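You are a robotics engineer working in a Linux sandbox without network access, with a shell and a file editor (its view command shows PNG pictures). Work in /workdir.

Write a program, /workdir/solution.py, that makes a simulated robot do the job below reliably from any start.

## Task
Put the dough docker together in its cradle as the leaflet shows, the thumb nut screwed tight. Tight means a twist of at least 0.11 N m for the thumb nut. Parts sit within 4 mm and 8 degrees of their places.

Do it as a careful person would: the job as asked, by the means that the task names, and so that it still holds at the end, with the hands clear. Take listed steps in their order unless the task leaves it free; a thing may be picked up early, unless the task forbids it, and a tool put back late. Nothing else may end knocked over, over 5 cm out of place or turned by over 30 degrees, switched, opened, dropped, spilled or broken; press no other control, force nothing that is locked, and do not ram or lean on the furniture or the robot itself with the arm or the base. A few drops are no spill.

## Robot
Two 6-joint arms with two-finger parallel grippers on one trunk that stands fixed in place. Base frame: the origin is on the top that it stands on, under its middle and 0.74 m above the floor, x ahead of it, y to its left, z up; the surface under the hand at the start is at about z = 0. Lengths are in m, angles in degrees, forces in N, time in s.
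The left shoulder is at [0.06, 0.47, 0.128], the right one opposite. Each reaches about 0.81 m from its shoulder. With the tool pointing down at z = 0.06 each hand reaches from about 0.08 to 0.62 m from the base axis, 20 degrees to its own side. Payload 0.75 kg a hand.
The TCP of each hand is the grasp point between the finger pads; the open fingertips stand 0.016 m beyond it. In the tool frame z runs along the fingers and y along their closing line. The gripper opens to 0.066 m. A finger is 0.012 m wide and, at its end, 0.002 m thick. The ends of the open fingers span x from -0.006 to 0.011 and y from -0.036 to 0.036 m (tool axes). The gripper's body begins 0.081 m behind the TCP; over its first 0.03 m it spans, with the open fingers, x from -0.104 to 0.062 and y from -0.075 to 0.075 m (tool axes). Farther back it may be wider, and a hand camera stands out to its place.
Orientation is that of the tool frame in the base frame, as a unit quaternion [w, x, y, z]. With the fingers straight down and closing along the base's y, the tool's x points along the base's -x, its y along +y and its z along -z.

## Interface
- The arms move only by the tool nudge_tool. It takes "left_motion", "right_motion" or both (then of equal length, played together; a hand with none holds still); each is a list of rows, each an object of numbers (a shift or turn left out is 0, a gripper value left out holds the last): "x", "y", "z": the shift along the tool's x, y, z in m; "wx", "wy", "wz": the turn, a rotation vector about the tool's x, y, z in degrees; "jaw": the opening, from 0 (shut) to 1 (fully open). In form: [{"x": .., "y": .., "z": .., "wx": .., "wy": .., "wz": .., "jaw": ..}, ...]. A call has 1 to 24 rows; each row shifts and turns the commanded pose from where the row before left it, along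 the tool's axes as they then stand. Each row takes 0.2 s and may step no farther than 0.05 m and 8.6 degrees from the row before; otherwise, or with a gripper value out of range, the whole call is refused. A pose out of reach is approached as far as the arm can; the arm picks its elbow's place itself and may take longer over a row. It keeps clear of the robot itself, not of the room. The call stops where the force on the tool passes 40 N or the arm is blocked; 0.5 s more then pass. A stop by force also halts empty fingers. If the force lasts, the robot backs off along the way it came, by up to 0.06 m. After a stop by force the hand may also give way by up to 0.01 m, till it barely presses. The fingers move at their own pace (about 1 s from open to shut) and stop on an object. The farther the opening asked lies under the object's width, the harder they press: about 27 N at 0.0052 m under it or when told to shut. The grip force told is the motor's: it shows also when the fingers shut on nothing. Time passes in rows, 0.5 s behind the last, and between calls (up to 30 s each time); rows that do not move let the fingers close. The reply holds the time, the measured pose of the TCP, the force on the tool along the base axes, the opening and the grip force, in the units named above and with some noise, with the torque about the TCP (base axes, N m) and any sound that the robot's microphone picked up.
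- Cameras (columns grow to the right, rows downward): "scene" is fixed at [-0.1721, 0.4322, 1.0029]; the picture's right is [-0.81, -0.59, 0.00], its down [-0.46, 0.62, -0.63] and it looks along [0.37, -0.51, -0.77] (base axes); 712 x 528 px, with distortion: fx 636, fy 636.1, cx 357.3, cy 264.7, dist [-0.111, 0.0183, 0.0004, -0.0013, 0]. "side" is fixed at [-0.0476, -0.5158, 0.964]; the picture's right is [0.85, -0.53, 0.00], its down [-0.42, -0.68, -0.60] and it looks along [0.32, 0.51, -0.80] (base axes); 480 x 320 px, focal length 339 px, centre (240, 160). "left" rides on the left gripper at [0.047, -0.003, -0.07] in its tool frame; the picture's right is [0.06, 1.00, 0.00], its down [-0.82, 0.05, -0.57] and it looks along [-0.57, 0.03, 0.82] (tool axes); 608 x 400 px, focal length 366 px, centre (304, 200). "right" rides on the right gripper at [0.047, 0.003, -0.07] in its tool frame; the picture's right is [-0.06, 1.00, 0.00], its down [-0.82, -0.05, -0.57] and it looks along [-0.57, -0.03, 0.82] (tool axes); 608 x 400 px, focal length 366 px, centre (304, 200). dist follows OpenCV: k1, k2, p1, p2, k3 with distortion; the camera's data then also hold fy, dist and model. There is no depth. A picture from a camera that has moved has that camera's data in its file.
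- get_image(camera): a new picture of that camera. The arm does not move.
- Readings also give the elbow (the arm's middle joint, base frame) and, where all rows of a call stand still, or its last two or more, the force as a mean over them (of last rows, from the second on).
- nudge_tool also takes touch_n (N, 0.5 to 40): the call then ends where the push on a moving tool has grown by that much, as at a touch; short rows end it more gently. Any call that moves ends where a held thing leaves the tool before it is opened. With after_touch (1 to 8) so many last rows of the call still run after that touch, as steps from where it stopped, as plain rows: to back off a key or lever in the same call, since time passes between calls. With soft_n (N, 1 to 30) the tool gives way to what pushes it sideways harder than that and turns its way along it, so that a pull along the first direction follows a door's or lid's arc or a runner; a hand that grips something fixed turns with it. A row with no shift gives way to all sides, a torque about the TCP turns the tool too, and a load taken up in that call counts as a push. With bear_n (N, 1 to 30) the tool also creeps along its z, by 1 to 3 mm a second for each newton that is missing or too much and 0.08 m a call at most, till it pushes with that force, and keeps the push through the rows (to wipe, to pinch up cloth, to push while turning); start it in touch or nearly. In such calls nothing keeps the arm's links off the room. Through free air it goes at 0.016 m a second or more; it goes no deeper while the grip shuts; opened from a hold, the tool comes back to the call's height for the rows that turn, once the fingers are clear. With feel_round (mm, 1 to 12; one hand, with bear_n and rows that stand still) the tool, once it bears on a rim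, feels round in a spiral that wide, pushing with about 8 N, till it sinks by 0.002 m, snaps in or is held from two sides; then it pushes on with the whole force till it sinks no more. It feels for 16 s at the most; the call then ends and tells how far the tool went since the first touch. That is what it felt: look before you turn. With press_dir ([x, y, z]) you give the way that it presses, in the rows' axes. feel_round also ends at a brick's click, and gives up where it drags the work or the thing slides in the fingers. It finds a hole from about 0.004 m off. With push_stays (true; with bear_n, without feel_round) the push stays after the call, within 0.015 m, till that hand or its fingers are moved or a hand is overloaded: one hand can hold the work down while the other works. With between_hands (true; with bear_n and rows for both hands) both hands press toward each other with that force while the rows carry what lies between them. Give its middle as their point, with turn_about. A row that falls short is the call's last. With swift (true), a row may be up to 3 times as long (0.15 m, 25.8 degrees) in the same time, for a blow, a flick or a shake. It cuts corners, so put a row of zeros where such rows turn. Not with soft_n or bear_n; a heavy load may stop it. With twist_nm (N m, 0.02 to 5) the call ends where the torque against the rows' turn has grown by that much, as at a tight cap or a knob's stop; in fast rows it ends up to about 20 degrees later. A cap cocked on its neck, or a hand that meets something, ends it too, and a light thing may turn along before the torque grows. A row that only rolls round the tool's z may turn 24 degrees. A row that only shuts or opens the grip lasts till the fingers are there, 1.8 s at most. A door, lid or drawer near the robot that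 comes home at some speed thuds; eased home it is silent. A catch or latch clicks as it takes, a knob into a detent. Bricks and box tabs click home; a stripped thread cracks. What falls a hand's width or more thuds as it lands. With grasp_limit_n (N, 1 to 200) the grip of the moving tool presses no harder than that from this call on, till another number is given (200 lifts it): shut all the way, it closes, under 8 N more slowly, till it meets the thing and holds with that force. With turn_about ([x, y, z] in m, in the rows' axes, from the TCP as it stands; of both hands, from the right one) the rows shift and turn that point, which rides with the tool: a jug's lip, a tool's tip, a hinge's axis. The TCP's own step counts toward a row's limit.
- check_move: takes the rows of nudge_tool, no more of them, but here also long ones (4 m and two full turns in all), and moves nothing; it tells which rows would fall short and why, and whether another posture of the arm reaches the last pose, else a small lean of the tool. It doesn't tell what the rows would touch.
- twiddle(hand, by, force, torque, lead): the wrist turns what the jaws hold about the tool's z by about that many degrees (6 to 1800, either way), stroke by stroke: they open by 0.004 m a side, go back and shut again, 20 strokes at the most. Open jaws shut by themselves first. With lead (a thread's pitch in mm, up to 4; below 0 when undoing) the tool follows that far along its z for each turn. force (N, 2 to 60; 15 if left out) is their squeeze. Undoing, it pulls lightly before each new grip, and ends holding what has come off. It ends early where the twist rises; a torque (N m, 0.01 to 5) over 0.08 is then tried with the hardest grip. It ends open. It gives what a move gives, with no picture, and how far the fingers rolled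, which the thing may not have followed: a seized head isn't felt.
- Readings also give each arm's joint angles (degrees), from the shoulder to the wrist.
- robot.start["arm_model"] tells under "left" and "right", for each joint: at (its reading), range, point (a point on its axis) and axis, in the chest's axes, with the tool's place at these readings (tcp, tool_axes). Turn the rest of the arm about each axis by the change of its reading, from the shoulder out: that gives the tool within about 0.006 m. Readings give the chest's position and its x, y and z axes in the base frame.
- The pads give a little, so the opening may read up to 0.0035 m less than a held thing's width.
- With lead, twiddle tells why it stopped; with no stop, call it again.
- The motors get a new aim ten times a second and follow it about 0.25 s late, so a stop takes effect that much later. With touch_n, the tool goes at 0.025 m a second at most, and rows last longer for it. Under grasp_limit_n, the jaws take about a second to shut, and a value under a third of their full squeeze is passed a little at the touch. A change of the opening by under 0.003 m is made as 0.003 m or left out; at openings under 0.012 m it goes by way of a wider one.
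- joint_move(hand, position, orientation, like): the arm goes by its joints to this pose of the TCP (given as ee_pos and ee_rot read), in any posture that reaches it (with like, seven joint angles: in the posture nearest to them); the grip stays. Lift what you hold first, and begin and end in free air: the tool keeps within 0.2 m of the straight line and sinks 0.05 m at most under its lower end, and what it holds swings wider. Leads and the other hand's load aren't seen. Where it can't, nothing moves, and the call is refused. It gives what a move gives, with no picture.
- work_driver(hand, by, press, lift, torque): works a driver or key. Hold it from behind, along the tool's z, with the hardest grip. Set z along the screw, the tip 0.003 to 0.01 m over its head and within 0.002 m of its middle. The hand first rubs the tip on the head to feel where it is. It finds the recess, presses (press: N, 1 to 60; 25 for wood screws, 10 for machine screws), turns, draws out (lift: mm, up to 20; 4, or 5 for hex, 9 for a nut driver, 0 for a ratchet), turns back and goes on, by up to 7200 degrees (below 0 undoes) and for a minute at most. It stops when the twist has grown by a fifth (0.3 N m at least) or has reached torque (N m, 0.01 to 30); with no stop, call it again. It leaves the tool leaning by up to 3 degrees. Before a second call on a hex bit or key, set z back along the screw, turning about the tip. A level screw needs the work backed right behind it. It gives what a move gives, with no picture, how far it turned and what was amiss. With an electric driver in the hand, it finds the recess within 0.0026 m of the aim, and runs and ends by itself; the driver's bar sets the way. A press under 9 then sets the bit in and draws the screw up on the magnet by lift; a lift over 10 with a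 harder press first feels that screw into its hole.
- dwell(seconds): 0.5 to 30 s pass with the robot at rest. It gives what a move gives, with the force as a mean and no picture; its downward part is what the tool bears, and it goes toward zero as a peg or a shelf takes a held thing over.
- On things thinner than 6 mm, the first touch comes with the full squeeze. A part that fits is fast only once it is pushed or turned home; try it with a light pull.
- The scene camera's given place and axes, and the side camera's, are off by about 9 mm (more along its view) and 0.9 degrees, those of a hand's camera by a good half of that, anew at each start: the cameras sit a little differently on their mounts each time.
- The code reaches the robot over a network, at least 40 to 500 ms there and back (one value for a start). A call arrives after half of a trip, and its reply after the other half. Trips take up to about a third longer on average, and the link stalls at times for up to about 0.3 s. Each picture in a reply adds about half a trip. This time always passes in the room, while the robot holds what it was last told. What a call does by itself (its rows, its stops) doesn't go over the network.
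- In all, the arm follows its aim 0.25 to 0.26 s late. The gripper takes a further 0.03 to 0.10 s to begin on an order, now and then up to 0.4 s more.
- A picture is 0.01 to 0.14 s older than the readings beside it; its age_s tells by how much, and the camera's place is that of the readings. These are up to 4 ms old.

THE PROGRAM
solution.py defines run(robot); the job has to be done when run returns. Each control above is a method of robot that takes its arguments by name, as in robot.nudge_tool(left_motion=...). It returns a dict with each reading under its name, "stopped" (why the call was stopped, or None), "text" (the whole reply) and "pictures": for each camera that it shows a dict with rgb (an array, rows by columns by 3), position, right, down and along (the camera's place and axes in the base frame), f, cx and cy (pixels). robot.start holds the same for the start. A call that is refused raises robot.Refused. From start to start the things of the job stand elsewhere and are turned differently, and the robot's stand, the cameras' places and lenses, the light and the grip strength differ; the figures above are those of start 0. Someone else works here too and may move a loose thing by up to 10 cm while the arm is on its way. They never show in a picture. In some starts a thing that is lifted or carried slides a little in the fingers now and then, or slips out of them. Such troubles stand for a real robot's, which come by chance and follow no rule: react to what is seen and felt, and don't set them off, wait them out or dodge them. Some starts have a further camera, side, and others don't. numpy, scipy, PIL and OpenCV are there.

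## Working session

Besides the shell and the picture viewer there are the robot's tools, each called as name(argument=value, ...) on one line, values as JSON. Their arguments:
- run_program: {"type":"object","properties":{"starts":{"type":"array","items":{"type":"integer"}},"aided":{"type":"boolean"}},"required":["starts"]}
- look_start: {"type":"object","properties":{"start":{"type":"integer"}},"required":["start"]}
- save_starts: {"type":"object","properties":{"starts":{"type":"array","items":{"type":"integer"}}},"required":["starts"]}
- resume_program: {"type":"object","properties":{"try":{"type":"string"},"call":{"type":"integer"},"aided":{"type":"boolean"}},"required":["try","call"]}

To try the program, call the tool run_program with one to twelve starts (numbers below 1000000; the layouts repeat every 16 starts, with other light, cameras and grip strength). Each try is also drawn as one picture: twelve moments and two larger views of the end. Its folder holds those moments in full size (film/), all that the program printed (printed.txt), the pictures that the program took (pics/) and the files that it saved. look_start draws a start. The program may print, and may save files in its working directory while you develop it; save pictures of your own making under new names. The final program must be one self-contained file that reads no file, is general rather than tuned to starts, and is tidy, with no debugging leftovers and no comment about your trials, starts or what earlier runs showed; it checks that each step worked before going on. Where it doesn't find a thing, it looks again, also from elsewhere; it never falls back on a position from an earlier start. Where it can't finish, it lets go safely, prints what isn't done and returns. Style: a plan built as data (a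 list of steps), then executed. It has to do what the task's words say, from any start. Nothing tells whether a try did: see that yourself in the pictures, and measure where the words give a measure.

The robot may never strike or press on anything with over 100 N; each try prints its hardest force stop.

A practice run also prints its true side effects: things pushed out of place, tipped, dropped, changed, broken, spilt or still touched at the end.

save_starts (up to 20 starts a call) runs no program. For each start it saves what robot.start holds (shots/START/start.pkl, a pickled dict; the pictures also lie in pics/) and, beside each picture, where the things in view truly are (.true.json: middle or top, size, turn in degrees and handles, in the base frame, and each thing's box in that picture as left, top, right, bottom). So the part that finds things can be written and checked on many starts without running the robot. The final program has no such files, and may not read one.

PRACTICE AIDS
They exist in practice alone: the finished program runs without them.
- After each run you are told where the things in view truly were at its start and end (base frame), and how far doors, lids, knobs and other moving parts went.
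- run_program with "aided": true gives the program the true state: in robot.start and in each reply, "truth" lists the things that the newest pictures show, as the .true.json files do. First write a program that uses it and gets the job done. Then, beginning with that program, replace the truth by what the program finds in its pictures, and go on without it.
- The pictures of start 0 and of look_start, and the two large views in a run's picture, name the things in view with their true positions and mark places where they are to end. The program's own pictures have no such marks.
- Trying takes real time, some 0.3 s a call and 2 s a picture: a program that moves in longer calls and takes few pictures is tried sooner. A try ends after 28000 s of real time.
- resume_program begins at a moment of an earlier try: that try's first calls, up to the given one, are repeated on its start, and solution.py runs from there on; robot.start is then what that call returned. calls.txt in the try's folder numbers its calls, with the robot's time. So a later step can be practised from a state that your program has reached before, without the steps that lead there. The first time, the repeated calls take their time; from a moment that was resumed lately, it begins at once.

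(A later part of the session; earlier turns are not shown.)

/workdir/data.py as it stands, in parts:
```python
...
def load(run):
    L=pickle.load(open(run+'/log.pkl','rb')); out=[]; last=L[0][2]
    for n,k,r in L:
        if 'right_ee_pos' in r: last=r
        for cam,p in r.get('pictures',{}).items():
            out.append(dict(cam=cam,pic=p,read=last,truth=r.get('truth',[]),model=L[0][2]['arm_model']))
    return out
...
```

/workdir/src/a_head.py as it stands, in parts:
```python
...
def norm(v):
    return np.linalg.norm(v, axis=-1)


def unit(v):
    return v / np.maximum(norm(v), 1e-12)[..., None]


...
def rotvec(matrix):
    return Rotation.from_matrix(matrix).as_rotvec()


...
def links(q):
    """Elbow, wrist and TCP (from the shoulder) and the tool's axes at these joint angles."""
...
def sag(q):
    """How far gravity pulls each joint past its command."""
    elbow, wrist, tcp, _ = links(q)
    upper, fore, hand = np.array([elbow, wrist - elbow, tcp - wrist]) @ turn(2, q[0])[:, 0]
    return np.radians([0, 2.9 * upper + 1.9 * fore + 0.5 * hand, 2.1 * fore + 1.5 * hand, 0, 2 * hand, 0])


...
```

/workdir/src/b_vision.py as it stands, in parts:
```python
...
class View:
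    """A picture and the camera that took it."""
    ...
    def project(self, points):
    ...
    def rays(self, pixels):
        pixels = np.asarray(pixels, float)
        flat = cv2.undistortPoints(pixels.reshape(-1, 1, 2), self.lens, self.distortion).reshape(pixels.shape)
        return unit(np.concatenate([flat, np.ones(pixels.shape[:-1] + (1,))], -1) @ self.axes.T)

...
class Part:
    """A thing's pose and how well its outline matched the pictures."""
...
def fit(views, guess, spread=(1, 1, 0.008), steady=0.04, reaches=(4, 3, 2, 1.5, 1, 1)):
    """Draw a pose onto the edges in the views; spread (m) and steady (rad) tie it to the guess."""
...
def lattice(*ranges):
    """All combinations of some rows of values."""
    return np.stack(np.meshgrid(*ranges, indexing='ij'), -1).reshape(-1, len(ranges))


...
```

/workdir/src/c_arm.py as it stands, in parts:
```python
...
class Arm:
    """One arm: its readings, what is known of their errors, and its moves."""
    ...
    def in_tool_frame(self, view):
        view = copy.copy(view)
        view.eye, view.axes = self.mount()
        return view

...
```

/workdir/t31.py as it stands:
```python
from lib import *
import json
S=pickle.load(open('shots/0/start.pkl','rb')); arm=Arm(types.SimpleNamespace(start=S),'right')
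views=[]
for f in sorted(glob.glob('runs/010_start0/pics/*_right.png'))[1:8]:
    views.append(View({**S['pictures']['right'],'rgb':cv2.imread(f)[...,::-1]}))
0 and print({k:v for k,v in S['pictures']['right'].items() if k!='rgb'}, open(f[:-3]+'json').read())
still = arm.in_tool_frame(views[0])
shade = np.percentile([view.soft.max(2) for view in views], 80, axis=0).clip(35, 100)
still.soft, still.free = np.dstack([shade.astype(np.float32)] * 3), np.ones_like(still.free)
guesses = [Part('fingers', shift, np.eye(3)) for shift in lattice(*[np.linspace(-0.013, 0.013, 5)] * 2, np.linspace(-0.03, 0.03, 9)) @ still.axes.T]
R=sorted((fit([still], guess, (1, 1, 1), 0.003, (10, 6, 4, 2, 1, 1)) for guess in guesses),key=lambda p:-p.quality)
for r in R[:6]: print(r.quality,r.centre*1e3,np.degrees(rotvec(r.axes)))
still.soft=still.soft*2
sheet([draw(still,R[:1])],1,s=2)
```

```bash
cd /workdir && for s in 0 4; do cut -c1-200 runs/011_start$s/log.txt | awk '/ down | shut /{next} {print}' | cut -c1-130 | tail -n +1; done
```

```text
  38    88s survey foot [232.9 -137.6 0.0] yaw 0.292 q 0.542 [([0.331, -0.14, 0.095], 0)]
  38    88s left [-0.6 0.1 0.3 2.5 0.1 -1.1] [-1.4 0.3 -0.4] [0.3 0.2 -0.0] [3.2 4.0 -1.2]
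  38    88s right [-0.3 0.0 0.1 2.2 0.4 -0.5] [1.4 -0.3 0.4] [-0.2 0.4 -0.0] [-14.7 -1.2 12.8]
  38    88s loose w(440,90)0.95 s(226,-59)0.97 s(434,-2)0.93 b(362,-19)0.96 w(301,68)0.97 b(133,-30)0.97 w(152,87)0.93 n(394,-210)
 334   521s sight right [394.6 -210.5 23.1] q 0.875 [0.0 0.0] err[-2.4 3.5 0.1] tilt 0 yaw -86.0 cost 0.092 lean 0
 336   524s sight right [394.3 -210.8 23.7] q 0.955 [0.0 0.0] err[-2.7 3.2 0.7] tilt 0 yaw -86.0 cost 0.091 lean 0
 337   526s settle [0.1 -0.4 -0.1] 1
 338   527s   line [0.2 -0.0 0.2] F [0.7 0.3 1.5]
 338   527s settle [-0.0 -0.2 -0.2] 0
 340   530s   line [-0.4 -0.4 -1.8] F [-0.5 -0.9 -1.5]
 341   530s held [0.1 0.1 10.9] [-1.4 0.3] q 0.977 w 26.900
 346   542s held [-0.2 0.1 11.2] [0.6 -3.0] q 0.859 w 26.900
 346   542s tip [232.4 -135.9 174.8] q 0.816 off [-0.5 1.7] [([0.331, -0.14, 0.095], 0)]
 349   547s settle [0.7 0.1 -0.7] 2
 350   547s held [-0.2 0.0 11.3] [1.1 -2.9] q 0.875 w 26.900
 351   549s 0.001 roll -133.8 [0.6 0.3 -1.4] F [1.1 3.4 3.2] T -0.010 26.900 27.000
 352   550s 0.004 roll -133.5 [0.5 0.8 -1.4] F [-0.5 0.2 9.5] T 0.020 26.900 26.700
 353   551s 0.007 roll -133.5 [0.4 1.2 -1.6] F [-0.6 0.4 12.1] T -0.020 26.900 27.100
 354   551s [([0.234, -0.138, 0.181], 46.0, 1), ([0.33, -0.139, 0.095], -90.0, 1)]
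 355   556s turn roll 155.0 [-1.6 1.9 -3.7] F [-0.6 -0.6 7.4] T 0.030 26.900 27.300
 356   556s [([0.234, -0.139, 0.18], 118.0, 0), ([0.33, -0.14, 0.095], -90.0, 0)]
 360   563s settle [0.3 0.7 0.8] 2
 362   568s turn roll 156.0 [-0.9 0.4 -3.6] F [-0.4 1.1 -1.2] T 0.020 26.900 26.700
 363   568s [([0.234, -0.14, 0.179], -170.0, 0), ([0.33, -0.14, 0.095], -90.0, 0)]
 368   576s settle [-0.0 -0.1 -1.3] 3
 370   582s turn roll 155.7 [-0.1 1.8 -3.3] F [-0.4 -0.7 -0.6] T 0.050 26.900 26.700
 371   582s [([0.235, -0.139, 0.178], -98.0, 0), ([0.33, -0.14, 0.095], -90.0, 0)]
 375   590s settle [-0.0 -0.2 0.7] 2
 377   596s turn roll 155.6 [-1.7 -2.1 -7.2] F [0.9 0.8 1.2] T 0.040 26.900 27.300
 378   596s [([0.234, -0.141, 0.177], -26.0, 1), ([0.33, -0.14, 0.095], -90.0, 1)]
 381   602s settle [-0.6 -0.5 -0.5] 1
 383   608s turn roll 155.4 [-0.1 1.3 -5.6] F [0.6 0.2 0.2] T 0.070 26.900 27.700
 384   608s [([0.235, -0.138, 0.176], 47.0, 0), ([0.33, -0.14, 0.095], -91.0, 0)]
 387   614s settle [-0.5 0.4 -0.3] 1
 391   629s turn roll 155.4 [-1.2 -0.8 -9.1] F [-0.5 0.3 2.9] T 0.050 26.900 26.700
 392   629s [([0.234, -0.14, 0.175], 120.0, 0), ([0.33, -0.14, 0.095], -90.0, 0)]
 395   636s settle [-0.4 0.2 0.6] 1
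 399   651s turn roll 155.8 [-0.5 1.0 -8.8] F [0.7 0.5 0.4] T 0.080 26.900 27.300
 400   651s [([0.235, -0.139, 0.174], -169.0, 0), ([0.33, -0.14, 0.095], -90.0, 0)]
 403   657s settle [-0.1 0.2 0.0] 1
 405   666s STOPPED stopped in row 24 (right hand): the torque grew by the amount asked; the commanded pose is now the measured on
 405   666s TROUBLE the right arm stopped: stopped in row 24 (right hand): the torque grew by the amount asked; the commanded pose
 405   666s stop roll -3.7 [-1.2 -0.5 -11.4] F [0.1 -0.1 0.2] T -0.110 26.900 27.100
 405   666s t: 666.4|left_ee_pos: [0.2709, 0.47, 0.2709]|left_ee_rot: [0.0, -0.001, 1.0, -0.001]|left_wrist_force: [-0.1, 0.2, -0.
 406   666s [([0.234, -0.139, 0.173], 63.0, 0), ([0.33, -0.139, 0.095], -90.0, 0)]
 407   668s aim roll -3.8 [-1.2 -1.0 -11.4] F [0.3 -0.5 -3.2] T 0.030 26.900 27.200
 409   671s slow roll -2.6 [-1.2 -0.5 -11.5] F [1.1 0.5 -1.0] T 0.150 26.900 26.900
 411   674s slow roll -1.1 [-1.4 -0.4 -11.5] F [0.3 0.7 -1.4] T 0.130 26.900 26.900
 413   677s slow roll 0.1 [-1.6 -0.5 -11.4] F [0.6 -0.6 -2.6] T 0.170 26.900 26.800
 415   680s slow roll 1.7 [-1.7 0.1 -11.5] F [0.4 1.2 0.6] T 0.180 26.900 26.800
 416   680s [([0.234, -0.139, 0.173], 58.0, 0), ([0.33, -0.14, 0.095], -91.0, 0)]
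 418   683s slow roll 3.2 [-1.9 0.0 -11.5] F [1.2 1.9 -1.0] T 0.180 26.900 26.500
 420   686s slow roll 4.9 [-2.0 -0.1 -11.6] F [2.4 0.5 -1.1] T 0.200 26.900 27.200
 422   689s slow roll 6.2 [-2.1 -0.1 -11.5] F [0.6 0.3 -1.9] T 0.170 26.900 27.400
 424   692s slow roll 7.7 [-2.2 -0.1 -11.6] F [-0.3 2.0 -1.5] T 0.190 26.900 27.400
 425   692s [([0.234, -0.139, 0.173], 52.0, 0), ([0.329, -0.14, 0.095], -90.0, 0)]
 427   695s slow roll 9.0 [-2.2 0.0 -11.5] F [0.4 0.6 -1.8] T 0.240 26.900 26.800
 429   698s slow roll 10.7 [-2.2 0.0 -11.6] F [1.0 -0.3 -2.3] T 0.210 26.900 26.900
 431   701s slow roll 12.2 [-2.1 0.1 -11.6] F [0.2 1.0 -1.2] T 0.210 26.900 27.400
 433   704s slow roll 13.5 [-2.2 -0.1 -11.6] F [-0.2 0.9 -1.5] T 0.220 26.900 27.000
 434   704s [([0.233, -0.139, 0.173], 47.0, 0), ([0.329, -0.14, 0.096], -90.0, 0)]
 436   707s slow roll 14.8 [-2.3 0.0 -11.5] F [0.7 0.7 -2.4] T 0.200 26.900 26.700
 438   710s slow roll 16.8 [-2.2 0.1 -11.5] F [1.8 1.7 -2.7] T 0.180 26.900 26.800
 440   713s slow roll 18.2 [-2.3 -0.1 -11.4] F [1.5 -0.3 -2.1] T 0.230 26.500 27.300
 442   716s slow roll 19.4 [-2.3 -0.1 -11.5] F [0.3 1.3 -1.9] T 0.230 26.500 26.700
 443   716s [([0.234, -0.139, 0.173], 44.0, 0), ([0.329, -0.14, 0.095], -90.0, 0)]
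 445   719s slow roll 20.8 [-2.2 -0.1 -11.4] F [0.1 -0.2 -1.8] T 0.240 26.500 27.400
 447   722s slow roll 22.7 [-2.2 -0.1 -11.3] F [0.0 0.0 -1.6] T 0.230 26.500 26.900
 449   725s slow roll 24.2 [-2.1 -0.1 -11.3] F [0.8 0.7 -2.6] T 0.220 26.500 26.700
 451   728s slow roll 25.9 [-2.3 -0.1 -11.3] F [-0.3 0.8 0.2] T 0.180 26.500 27.200
 452   728s [([0.235, -0.138, 0.173], 44.0, 1), ([0.33, -0.14, 0.095], -91.0, 1)]
 454   732s slow roll 27.0 [-2.4 0.2 -11.2] F [0.3 1.5 1.3] T 0.230 26.900 26.900
 456   734s slow roll 28.7 [-2.7 0.3 -11.2] F [0.8 -0.3 -1.8] T 0.210 26.900 27.000
 458   737s slow roll 30.2 [-2.9 0.3 -11.1] F [0.1 1.3 -1.0] T 0.220 26.900 26.800
 460   740s slow roll 31.5 [-3.1 0.4 -11.2] F [-0.3 1.6 1.0] T 0.270 26.900 27.200
 461   740s [([0.235, -0.137, 0.173], 44.0, 1), ([0.33, -0.139, 0.095], -91.0, 1)]
 462   742s open roll 32.0 [-3.5 -0.1 -11.0] F [0.2 0.1 0.0] T 0.010 35.700 0.100
 463   742s [([0.235, -0.137, 0.173], 44.0, 1), ([0.33, -0.139, 0.095], -91.0, 1)]
 463   742s END cpu 19 s pictures 36
  39    93s survey foot [282.2 -40.2 0.0] yaw 0.064 q 0.565 [([0.381, -0.04, 0.095], 0)]
  39    93s left [-0.4 0.1 0.1 1.5 1.1 1.8] [0.4 -1.6 -0.4] [-0.3 0.3 0.1] [0.5 -0.6 8.6]
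  39    93s right [0.7 0.2 -0.0 -2.2 1.2 1.9] [-0.4 1.6 0.1] [-0.1 0.0 0.1] [2.0 -2.2 -5.6]
  39    93s loose s(312,8)0.98 w(461,122)0.96 s(403,-146)0.95 b(477,47)0.93 w(351,165)0.99 w(215,157)0.98 n(375,-99)0.89 s(172,-38
 335   510s sight right [374.7 -99.8 23.4] q 0.841 [0.0 0.0] err[-4.3 -0.8 0.4] tilt 0 yaw -139.0 cost 0.066 lean 0
 337   513s sight right [375.0 -99.9 23.4] q 0.875 [0.0 0.0] err[-4.0 -0.9 0.4] tilt 0 yaw -139.0 cost 0.081 lean 0
 339   516s settle [-0.3 -0.1 0.2] 2
 340   517s   line [0.6 -0.3 0.6] F [1.0 0.2 2.0]
 340   517s settle [0.1 -0.6 -0.6] 0
 342   520s   line [0.6 -0.4 -3.2] F [1.5 0.6 -1.2]
 343   520s held [0.2 -0.0 10.8] [3.6 0.0] q 0.942 w 26.700
 348   531s held [0.3 -0.0 10.8] [1.5 0.1] q 0.979 w 26.700
 348   531s tip [281.4 -39.8 175.5] q 0.830 off [-0.8 0.4] [([0.381, -0.04, 0.095], 0)]
 352   536s settle [0.2 0.4 1.2] 3
 353   536s held [0.3 0.0 10.8] [1.3 -0.2] q 0.955 w 26.700
 354   538s 0.001 roll -140.0 [0.6 -0.2 1.4] F [0.1 0.2 0.9] T 0.000 26.700 32.800
 355   539s 0.004 roll -139.9 [0.6 0.3 -1.9] F [0.2 1.9 0.0] T -0.010 26.700 32.900
 356   540s 0.007 roll -140.0 [0.3 0.1 -2.4] F [0.9 1.7 5.6] T 0.050 26.700 32.800
 357   540s [([0.285, -0.04, 0.181], -11.0, 0), ([0.38, -0.04, 0.095], -90.0, 0)]
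 358   546s turn roll 149.6 [-0.2 0.1 -3.2] F [-0.2 2.1 0.7] T 0.030 26.700 33.500
 359   546s [([0.285, -0.04, 0.18], 60.0, 0), ([0.38, -0.04, 0.095], -90.0, 0)]
 364   554s settle [0.1 0.1 -0.6] 3
 366   559s turn roll 149.7 [-0.4 0.8 -5.0] F [-0.4 0.5 1.7] T 0.040 26.500 33.000
 367   559s [([0.285, -0.039, 0.179], 130.0, 1), ([0.38, -0.04, 0.095], -90.0, 0)]
 372   567s settle [0.5 0.2 0.8] 3
 374   573s turn roll 149.4 [1.8 0.3 -1.9] F [0.3 -0.6 -2.9] T 0.020 26.500 32.900
 375   573s [([0.287, -0.04, 0.182], -160.0, 1), ([0.381, -0.04, 0.098], -90.0, 1)]
 380   581s settle [0.6 0.3 -0.7] 3
 382   585s turn roll 150.1 [-0.1 0.1 -5.9] F [0.5 -1.3 0.5] T 0.070 26.500 32.700
 383   585s [([0.285, -0.039, 0.177], -90.0, 1), ([0.38, -0.04, 0.095], -90.0, 0)]
 387   592s settle [-0.5 -0.8 0.9] 2
 389   599s turn roll 149.7 [-0.4 -0.1 -8.6] F [0.2 0.9 1.6] T 0.060 26.500 32.800
 390   599s [([0.285, -0.039, 0.176], -20.0, 1), ([0.38, -0.04, 0.095], -90.0, 0)]
 394   606s settle [0.4 0.1 0.2] 2
 398   621s turn roll 149.1 [-0.3 0.3 -9.1] F [1.1 1.1 -1.0] T 0.020 26.500 33.100
 399   621s [([0.285, -0.04, 0.175], 51.0, 0), ([0.38, -0.04, 0.095], -90.0, 0)]
 402   627s settle [0.0 -0.3 0.5] 1
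 406   643s turn roll 149.2 [0.4 2.9 -7.5] F [0.5 0.7 1.2] T 0.030 26.700 33.100
 407   643s [([0.286, -0.037, 0.175], 122.0, 1), ([0.38, -0.039, 0.095], -90.0, 1)]
 412   652s settle [0.2 -0.3 1.4] 3
 414   660s STOPPED stopped in row 21 (right hand): the torque grew by the amount asked; the commanded pose is now the measured on
 414   660s TROUBLE the right arm stopped: stopped in row 21 (right hand): the torque grew by the amount asked; the commanded pose
 414   660s stop roll -20.9 [0.3 -1.4 -10.7] F [-0.1 -1.6 -0.2] T -0.130 26.700 33.000
 414   660s t: 659.6|left_ee_pos: [0.2704, 0.4701, 0.271]|left_ee_rot: [0.002, 0.002, 1.0, -0.001]|left_wrist_force: [0.4, 0.5, 0.
 415   660s [([0.285, -0.042, 0.175], 4.0, 0), ([0.38, -0.04, 0.096], -89.0, 1)]
 416   661s aim roll -21.0 [0.4 -1.5 -10.7] F [-0.2 0.2 0.1] T -0.070 26.700 33.000
 418   664s slow roll -20.3 [0.4 -1.8 -10.2] F [-0.2 -1.0 -1.1] T 0.150 26.700 33.000
 420   667s slow roll -18.6 [0.2 -1.3 -11.4] F [0.3 -1.1 0.5] T 0.210 26.700 33.000
 422   669s slow roll -17.3 [0.2 -1.5 -11.2] F [-0.1 -0.3 0.0] T 0.180 26.700 32.800
 424   672s slow roll -15.7 [0.2 -1.5 -11.2] F [0.5 -0.8 0.4] T 0.200 26.700 33.000
 425   672s [([0.285, -0.041, 0.174], -2.0, 1), ([0.38, -0.04, 0.095], -90.0, 1)]
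 427   676s slow roll -14.2 [0.2 -1.2 -11.3] F [0.7 1.4 -0.6] T 0.200 26.700 32.600
 429   678s slow roll -12.9 [0.1 -1.3 -11.3] F [-0.7 -0.7 0.2] T 0.260 26.700 32.700
 431   681s slow roll -11.0 [0.1 -0.9 -11.4] F [0.7 1.6 0.3] T 0.240 26.700 33.000
 433   684s slow roll -9.5 [-0.0 -1.1 -11.4] F [0.8 0.1 -0.5] T 0.190 26.700 32.700
 434   684s [([0.285, -0.041, 0.174], -8.0, 1), ([0.38, -0.04, 0.095], -90.0, 1)]
 436   687s slow roll -8.1 [-0.0 -1.1 -11.3] F [0.9 -1.2 0.5] T 0.210 26.700 33.400
 438   690s slow roll -6.7 [0.1 -0.8 -11.5] F [1.1 1.7 0.1] T 0.230 26.700 33.100
 440   693s slow roll -5.3 [-0.0 -0.8 -11.5] F [0.8 0.2 -0.4] T 0.390 26.700 33.300
 442   696s slow roll -3.7 [-0.1 -0.9 -11.4] F [0.0 -1.5 -0.3] T 0.380 26.500 33.000
 443   696s [([0.285, -0.04, 0.174], -11.0, 0), ([0.38, -0.04, 0.095], -90.0, 0)]
 445   699s slow roll -2.8 [-0.1 -1.0 -11.4] F [-0.4 1.9 -0.1] T 0.370 26.500 32.800
 447   702s slow roll -1.1 [-0.5 -0.3 -11.2] F [1.0 0.6 0.3] T 0.380 26.500 33.000
 449   704s slow roll 0.6 [-0.6 -0.4 -11.1] F [0.0 0.7 0.4] T 0.400 26.500 33.100
 451   707s slow roll 2.1 [-0.8 -0.4 -11.1] F [1.0 1.4 0.7] T 0.410 26.500 32.600
 452   707s [([0.285, -0.039, 0.174], -12.0, 0), ([0.38, -0.04, 0.095], -90.0, 0)]
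 454   711s slow roll 3.5 [-0.9 -0.6 -11.0] F [0.1 -0.2 0.0] T 0.400 26.500 33.000
 456   713s slow roll 5.1 [-1.0 -0.8 -10.8] F [-0.5 -0.3 0.8] T 0.360 26.700 33.200
 458   716s slow roll 6.5 [-1.0 -0.5 -11.1] F [0.4 0.1 -0.4] T 0.380 26.700 32.700
 460   719s slow roll 8.1 [-1.1 -0.7 -10.9] F [-0.2 -0.2 -0.7] T 0.400 26.700 32.400
 461   719s [([0.285, -0.038, 0.174], -12.0, 1), ([0.38, -0.04, 0.095], -91.0, 1)]
 463   722s slow roll 9.5 [-1.2 -0.9 -10.7] F [-0.2 0.0 -0.1] T 0.430 26.700 33.100
 465   725s slow roll 11.1 [-1.4 -0.1 -10.7] F [0.8 1.8 -0.6] T 0.420 26.700 33.400
 467   728s slow roll 12.4 [-1.6 -0.0 -10.6] F [0.2 1.6 -0.5] T 0.450 26.700 33.400
 469   731s slow roll 14.7 [-1.9 0.1 -10.6] F [-0.2 0.3 0.3] T 0.140 26.500 32.700
 470   731s [([0.286, -0.037, 0.175], -12.0, 1), ([0.38, -0.039, 0.095], -91.0, 1)]
 471   732s open roll 15.0 [-1.1 0.2 -10.5] F [1.1 2.1 -0.3] T 0.010 36.500 0.100
 472   732s [([0.285, -0.038, 0.173], -12.0, 1), ([0.381, -0.04, 0.095], -91.0, 1)]
 472   732s END cpu 17 s pictures 36
```

```bash
cd /workdir && cat > t32.py <<'EOF'
from lib import *
for st in (0,4):
    D=pickle.load(open('runs/011_start%d/creep.pkl'%st,'rb'))
    for blk in (D[:36],D[36:]):
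        for mode in range(3):
            E=np.array([[links(q)[2]-links(qt)[2] for t,q in Q] for m,q0,qt,cmd,Q in blk if m==mode])*1e3
            print(st,'mode',mode,'mean',E[:,-1].mean(0).round(1),'sd by time',[np.sqrt(E[:,k].var(0).sum()).round(2).item() for k in range(4)],'drift',[norm(E[:,k+1]-E[:,k]).mean().round(2).item() for k in range(3)])
D=pickle.load(open('runs/011_start0/creep.pkl','rb'))
for m,q0,qt,cmd,Q in D[:12]:
    print(m,'move',np.degrees(qt-q0)[:3].round(2),'cmd',np.degrees(cmd+sag(qt)-qt)[:3].round(2),*[np.degrees(q-qt)[:3].round(2) for t,q in Q],[round(t-Q[0][0],1) for t,q in Q])
EOF
python t32.py
```

```text
0 mode 0 mean [ 0.3 -0.7 -0.9] sd by time [4.17, 4.0, 3.85, 3.63] drift [0.54, 0.29, 0.37]
0 mode 1 mean [ 0.6 -0.9  0.3] sd by time [1.95, 1.76, 1.7, 1.64] drift [0.57, 0.27, 0.27]
0 mode 2 mean [ 0.8 -0.4 -0.4] sd by time [2.28, 2.29, 2.23, 2.13] drift [0.28, 0.18, 0.18]
0 mode 0 mean [-0.9  0.6 -1.3] sd by time [3.69, 3.43, 3.23, 2.99] drift [0.32, 0.34, 0.37]
0 mode 1 mean [ 0.1 -0.  -0.4] sd by time [1.13, 0.9, 0.91, 1.09] drift [0.65, 0.31, 0.43]
0 mode 2 mean [ 0.1  0.1 -0.3] sd by time [1.12, 1.03, 0.94, 0.89] drift [0.13, 0.16, 0.19]
4 mode 0 mean [ 0.7  1.  -1.5] sd by time [4.21, 4.08, 3.94, 3.79] drift [0.37, 0.2, 0.25]
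4 mode 1 mean [ 1.   0.7 -1. ] sd by time [2.31, 2.36, 2.34, 2.3] drift [0.6, 0.21, 0.24]
4 mode 2 mean [ 1.   1.1 -1.8] sd by time [2.3, 2.28, 2.22, 2.19] drift [0.11, 0.21, 0.2]
4 mode 0 mean [-0.2  1.5 -2.1] sd by time [3.86, 3.58, 3.41, 3.15] drift [0.35, 0.25, 0.35]
4 mode 1 mean [ 0.1  0.7 -1.6] sd by time [1.29, 1.23, 1.28, 1.38] drift [0.5, 0.23, 0.28]
4 mode 2 mean [ 0.4  1.1 -1.2] sd by time [1.42, 1.41, 1.36, 1.31] drift [0.06, 0.14, 0.1]
0 move [ 0.07  1.7  -2.55] cmd [0. 0. 0.] [-0.1  -0.79  0.77] [-0.09 -0.75  0.7 ] [-0.08 -0.69  0.56] [-0.08 -0.64  0.47] [0.0, 1.0, 2.5, 4.3]
1 move [ 0.42 -0.54  1.58] cmd [ 0.26 -0.48  0.48] [-0.13  0.13  0.22] [-0.09 -0.04  0.34] [-0.06 -0.06  0.38] [-0.05 -0.11  0.43] [0.0, 1.0, 2.5, 4.3]
2 move [ 0.12  0.42 -1.12] cmd [0. 0. 0.] [-0.06 -0.29  0.13] [-0.14 -0.29  0.12] [-0.13 -0.26  0.05] [-0.1  -0.29  0.09] [0.0, 1.0, 2.4, 4.3]
0 move [-0.42 -0.03  0.57] cmd [0. 0. 0.] [ 0.34 -0.03 -0.52] [ 0.31 -0.06 -0.36] [ 0.26  0.04 -0.5 ] [ 0.24 -0.01 -0.38] [0.0, 1.1, 2.6, 4.4]
1 move [ 0.17 -0.95  2.59] cmd [ 0.26 -0.48  0.48] [-0.12  0.31 -0.23] [-0.12  0.01  0.27] [-0.1  -0.04  0.34] [-0.09 -0.08  0.39] [0.0, 1.1, 2.5, 4.4]
2 move [-0.39  1.02 -2.23] cmd [0. 0. 0.] [ 0.1  -0.39  0.23] [ 0.1  -0.36  0.16] [ 0.06 -0.39  0.19] [ 0.05 -0.35  0.1 ] [0.0, 1.1, 2.5, 4.4]
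0 move [ 0.42 -0.58  1.25] cmd [0. 0. 0.] [-0.27  0.55 -0.56] [-0.34  0.55 -0.18] [-0.32  0.5  -0.11] [-0.31  0.45 -0.06] [0.0, 1.1, 2.5, 4.3]
1 move [ 0.16  1.03 -2.69] cmd [ 0.26  0.48 -0.48] [-0.13 -0.62  0.69] [-0.09 -0.44  0.38] [-0.08 -0.38  0.27] [-0.07 -0.48  0.38] [0.0, 1.0, 2.5, 4.3]
2 move [ 0.82 -4.04  7.26] cmd [0. 0. 0.] [-0.02  0.25 -0.04] [-0.02  0.26 -0.07] [-0.02  0.26 -0.1 ] [ 0.01  0.18 -0.01] [0.0, 1.0, 2.5, 4.3]
0 move [-0.85  3.67 -6.25] cmd [0. 0. 0.] [ 0.2  -1.09  1.3 ] [ 0.14 -1.02  1.09] [ 0.14 -0.99  1.03] [ 0.15 -1.01  1.03] [0.0, 1.0, 2.5, 4.3]
1 move [-1.75  0.92 -0.44] cmd [-0.26  0.48 -0.48] [-0.13 -0.27  0.09] [-0.15 -0.35  0.19] [-0.16 -0.29  0.08] [-0.16 -0.4   0.28] [0.0, 1.1, 2.5, 4.4]
2 move [ 1.26  1.39 -2.5 ] cmd [0. 0. 0.] [-0.07 -0.45  0.39] [-0.07 -0.45  0.35] [-0.08 -0.4   0.26] [-0.07 -0.37  0.19] [0.0, 1.1, 2.5, 4.4]
```

```bash
cd /workdir && export OMP_NUM_THREADS=1 && python t31.py | head -2
```

```text
0.6678169112061899 [ 14.7875   1.2521 -12.8849] [ 0.0118 -0.2779 -0.9304]
0.6528962886280225 [ 14.7709   1.2882 -12.975 ] [ 0.0237 -0.2723 -0.867 ]
```

View /workdir/v/m.png

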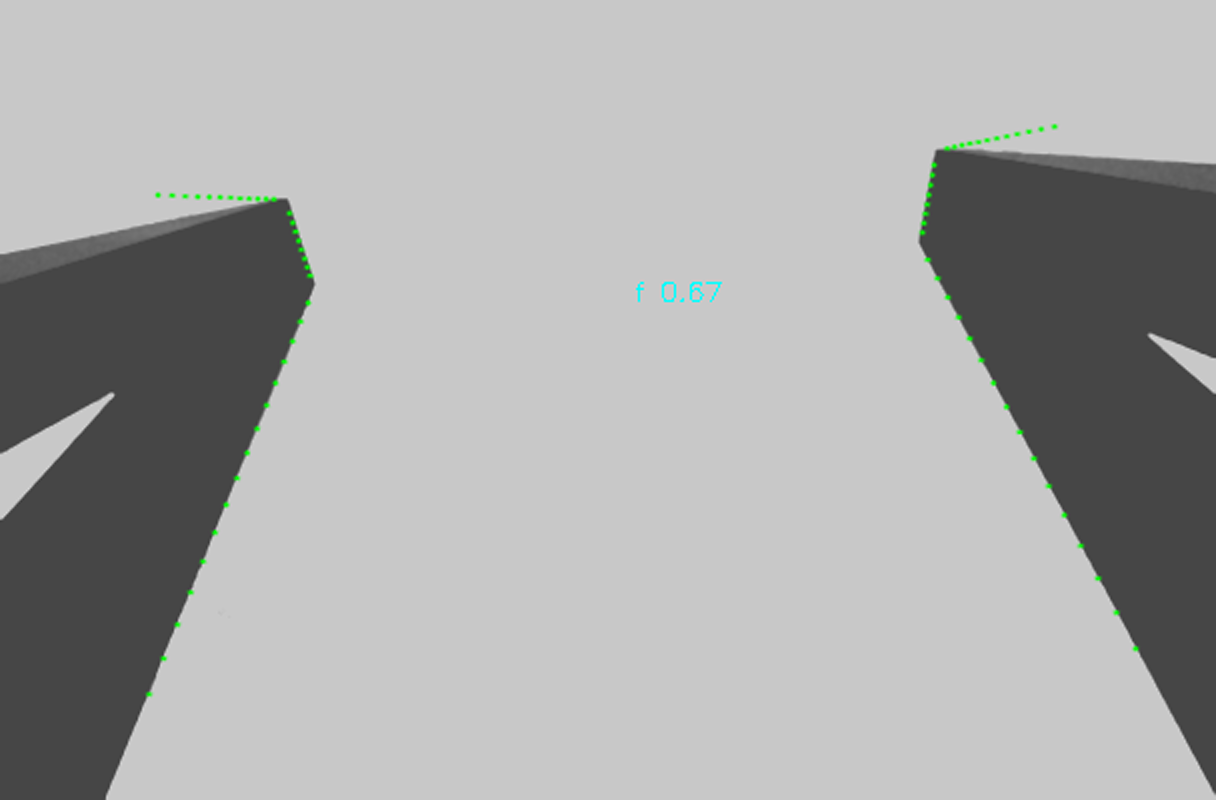

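```bash
cd /workdir && export OMP_NUM_THREADS=1 && cat > t33.py <<'EOF'
from lib import *
import lib
from scipy.optimize import least_squares
S=pickle.load(open('shots/0/start.pkl','rb'))
old=lib.outline
def two(kind,eye,detail=False):
    P,T,W=old(kind,eye,detail); k=np.r_[0:8,20:36,36:44,56:72]; return P[k],T[k],W[k]
def silhouettes():
    for run in sorted(glob.glob('runs/004_*'))+['runs/011_start0']:
        for h in('left','right'):
            arm=Arm(types.SimpleNamespace(start=S),h); fs=sorted(glob.glob(run+'/pics/*_%s.png'%h))[1:8]
            views=[View({**S['pictures'][h],'rgb':cv2.imread(f)[...,::-1]}) for f in fs]
            still=arm.in_tool_frame(views[0]); shade=np.percentile([v.soft.max(2) for v in views],80,axis=0).clip(35,100)
            still.soft,still.free=np.dstack([shade.astype(np.float32)]*3),np.ones_like(still.free)
            yield run,h,still
def best(still):
    return max((fit([still],Part('fingers',s,np.eye(3)),(1,1,1),0.003,(10,6,4,2,1,1)) for s in lattice(*[np.linspace(-0.013,0.013,5)]*2,np.linspace(-0.03,0.03,9))@still.axes.T),key=lambda p:p.quality)
if __name__=='__main__':
    D=[]
    for run,h,still in silhouettes():
        lib.outline=old; f0=best(still); lib.outline=two; f=best(still)
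        print(run[-8:],h,'%.2f %.2f'%(f0.quality,f.quality),(f0.centre*1e3).round(1),(f.centre*1e3).round(1),np.degrees(rotvec(f.axes)).round(2))
        dark=still.soft[...,0]<90
        for y in(-1,1):
            u0=still.project(f.centre+f.axes@[0.0086,y*0.033,0.016])
            for du in range(6,70,6):
                u=int(u0[0]+y*du); col=still.soft[:,u,0]; v=np.argmax(col<90); v=v-(90-col[v])/(col[v-1]-col[v])
                r=still.rays(np.array([u,v]))@f.axes; e=(still.eye-f.centre)@f.axes; D.append(np.r_[e*[1,y,1],r*[1,y,1]])
    D=np.array(D)
    def res(p):
        a=np.array([p[0],p[1],0.014]); b=np.array([p[2],p[3],-0.002]); n=unit(np.cross(D[:,3:],b-a)); return np.r_[((a-D[:,:3])*n).sum(1)*1e3,(p[1]-0.034)*300]
    p0=np.array([0.0093,0.0333,0.0151,0.032]); r=least_squares(res,p0,loss='soft_l1',f_scale=0.1,x_scale=1e-3); print(r.x,np.std(res(p0)),np.std(r.fun))
EOF
python t33.py
```

```text
4_start1 left 0.93 1.00 [-5.2  0.7  3.3] [-5.3  0.6  3.2] [ 0.02 -0.01 -0.43]
4_start1 right 0.78 1.00 [ 7.8 -2.3 -8.8] [ 8.  -2.4 -8.4] [-0.02 -0.05 -0.77]
_start11 left 0.90 0.99 [ 4.4  2.2 -4. ] [ 4.6  2.2 -3.8] [-0.03  0.09  0.04]
_start11 right 0.81 0.99 [ 5.6 -3.   1.5] [ 5.7 -2.9  1.8] [-0.1   0.01  0.78]
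_start13 left 0.96 1.00 [-6.2 -2.9  8.7] [-6.4 -2.9  8.5] [-0.03  0.02  0.81]
_start13 right 0.85 0.99 [ 5.1 -0.8 -5.8] [ 5.3 -0.6 -5.3] [-0.08  0.04  0.39]
4_start3 left 0.88 1.00 [ 4.8 -4.9 -1.4] [ 4.9 -5.  -1.1] [-0.    0.04 -0.04]
4_start3 right 0.92 0.99 [-2.9  0.9 -3.2] [-3.1  1.  -3.5] [-0.02  0.06 -0.15]
4_start4 left 0.90 0.98 [-0.5  0.7 -8.6] [-0.6  0.6 -8.7] [ 0.1  -0.04 -1.02]
4_start4 right 0.99 0.99 [-2.   2.1  5.5] [-2.   2.2  5.6] [ 0.01 -0.01  0.56]
4_start7 left 0.95 1.00 [-0.1 -5.4  5.5] [ 0.  -5.4  5.9] [ 0.01 -0.01 -0.45]
4_start7 right 0.96 0.99 [ 3.2  1.5 -5.5] [ 3.3  1.6 -5.4] [-0.01  0.09 -0.21]
1_start0 left 0.98 0.99 [-3.2 -4.1  1.2] [-3.2 -4.1  1.1] [-0.04 -0.    0.68]
1_start0 right 0.68 0.99 [ 14.8   1.3 -12.8] [ 15.    1.3 -12.4] [ 0.02 -0.14 -0.86]
[0.0088 0.0353 0.0122 0.0419] 0.6972272914418629 0.1593991763949976
```

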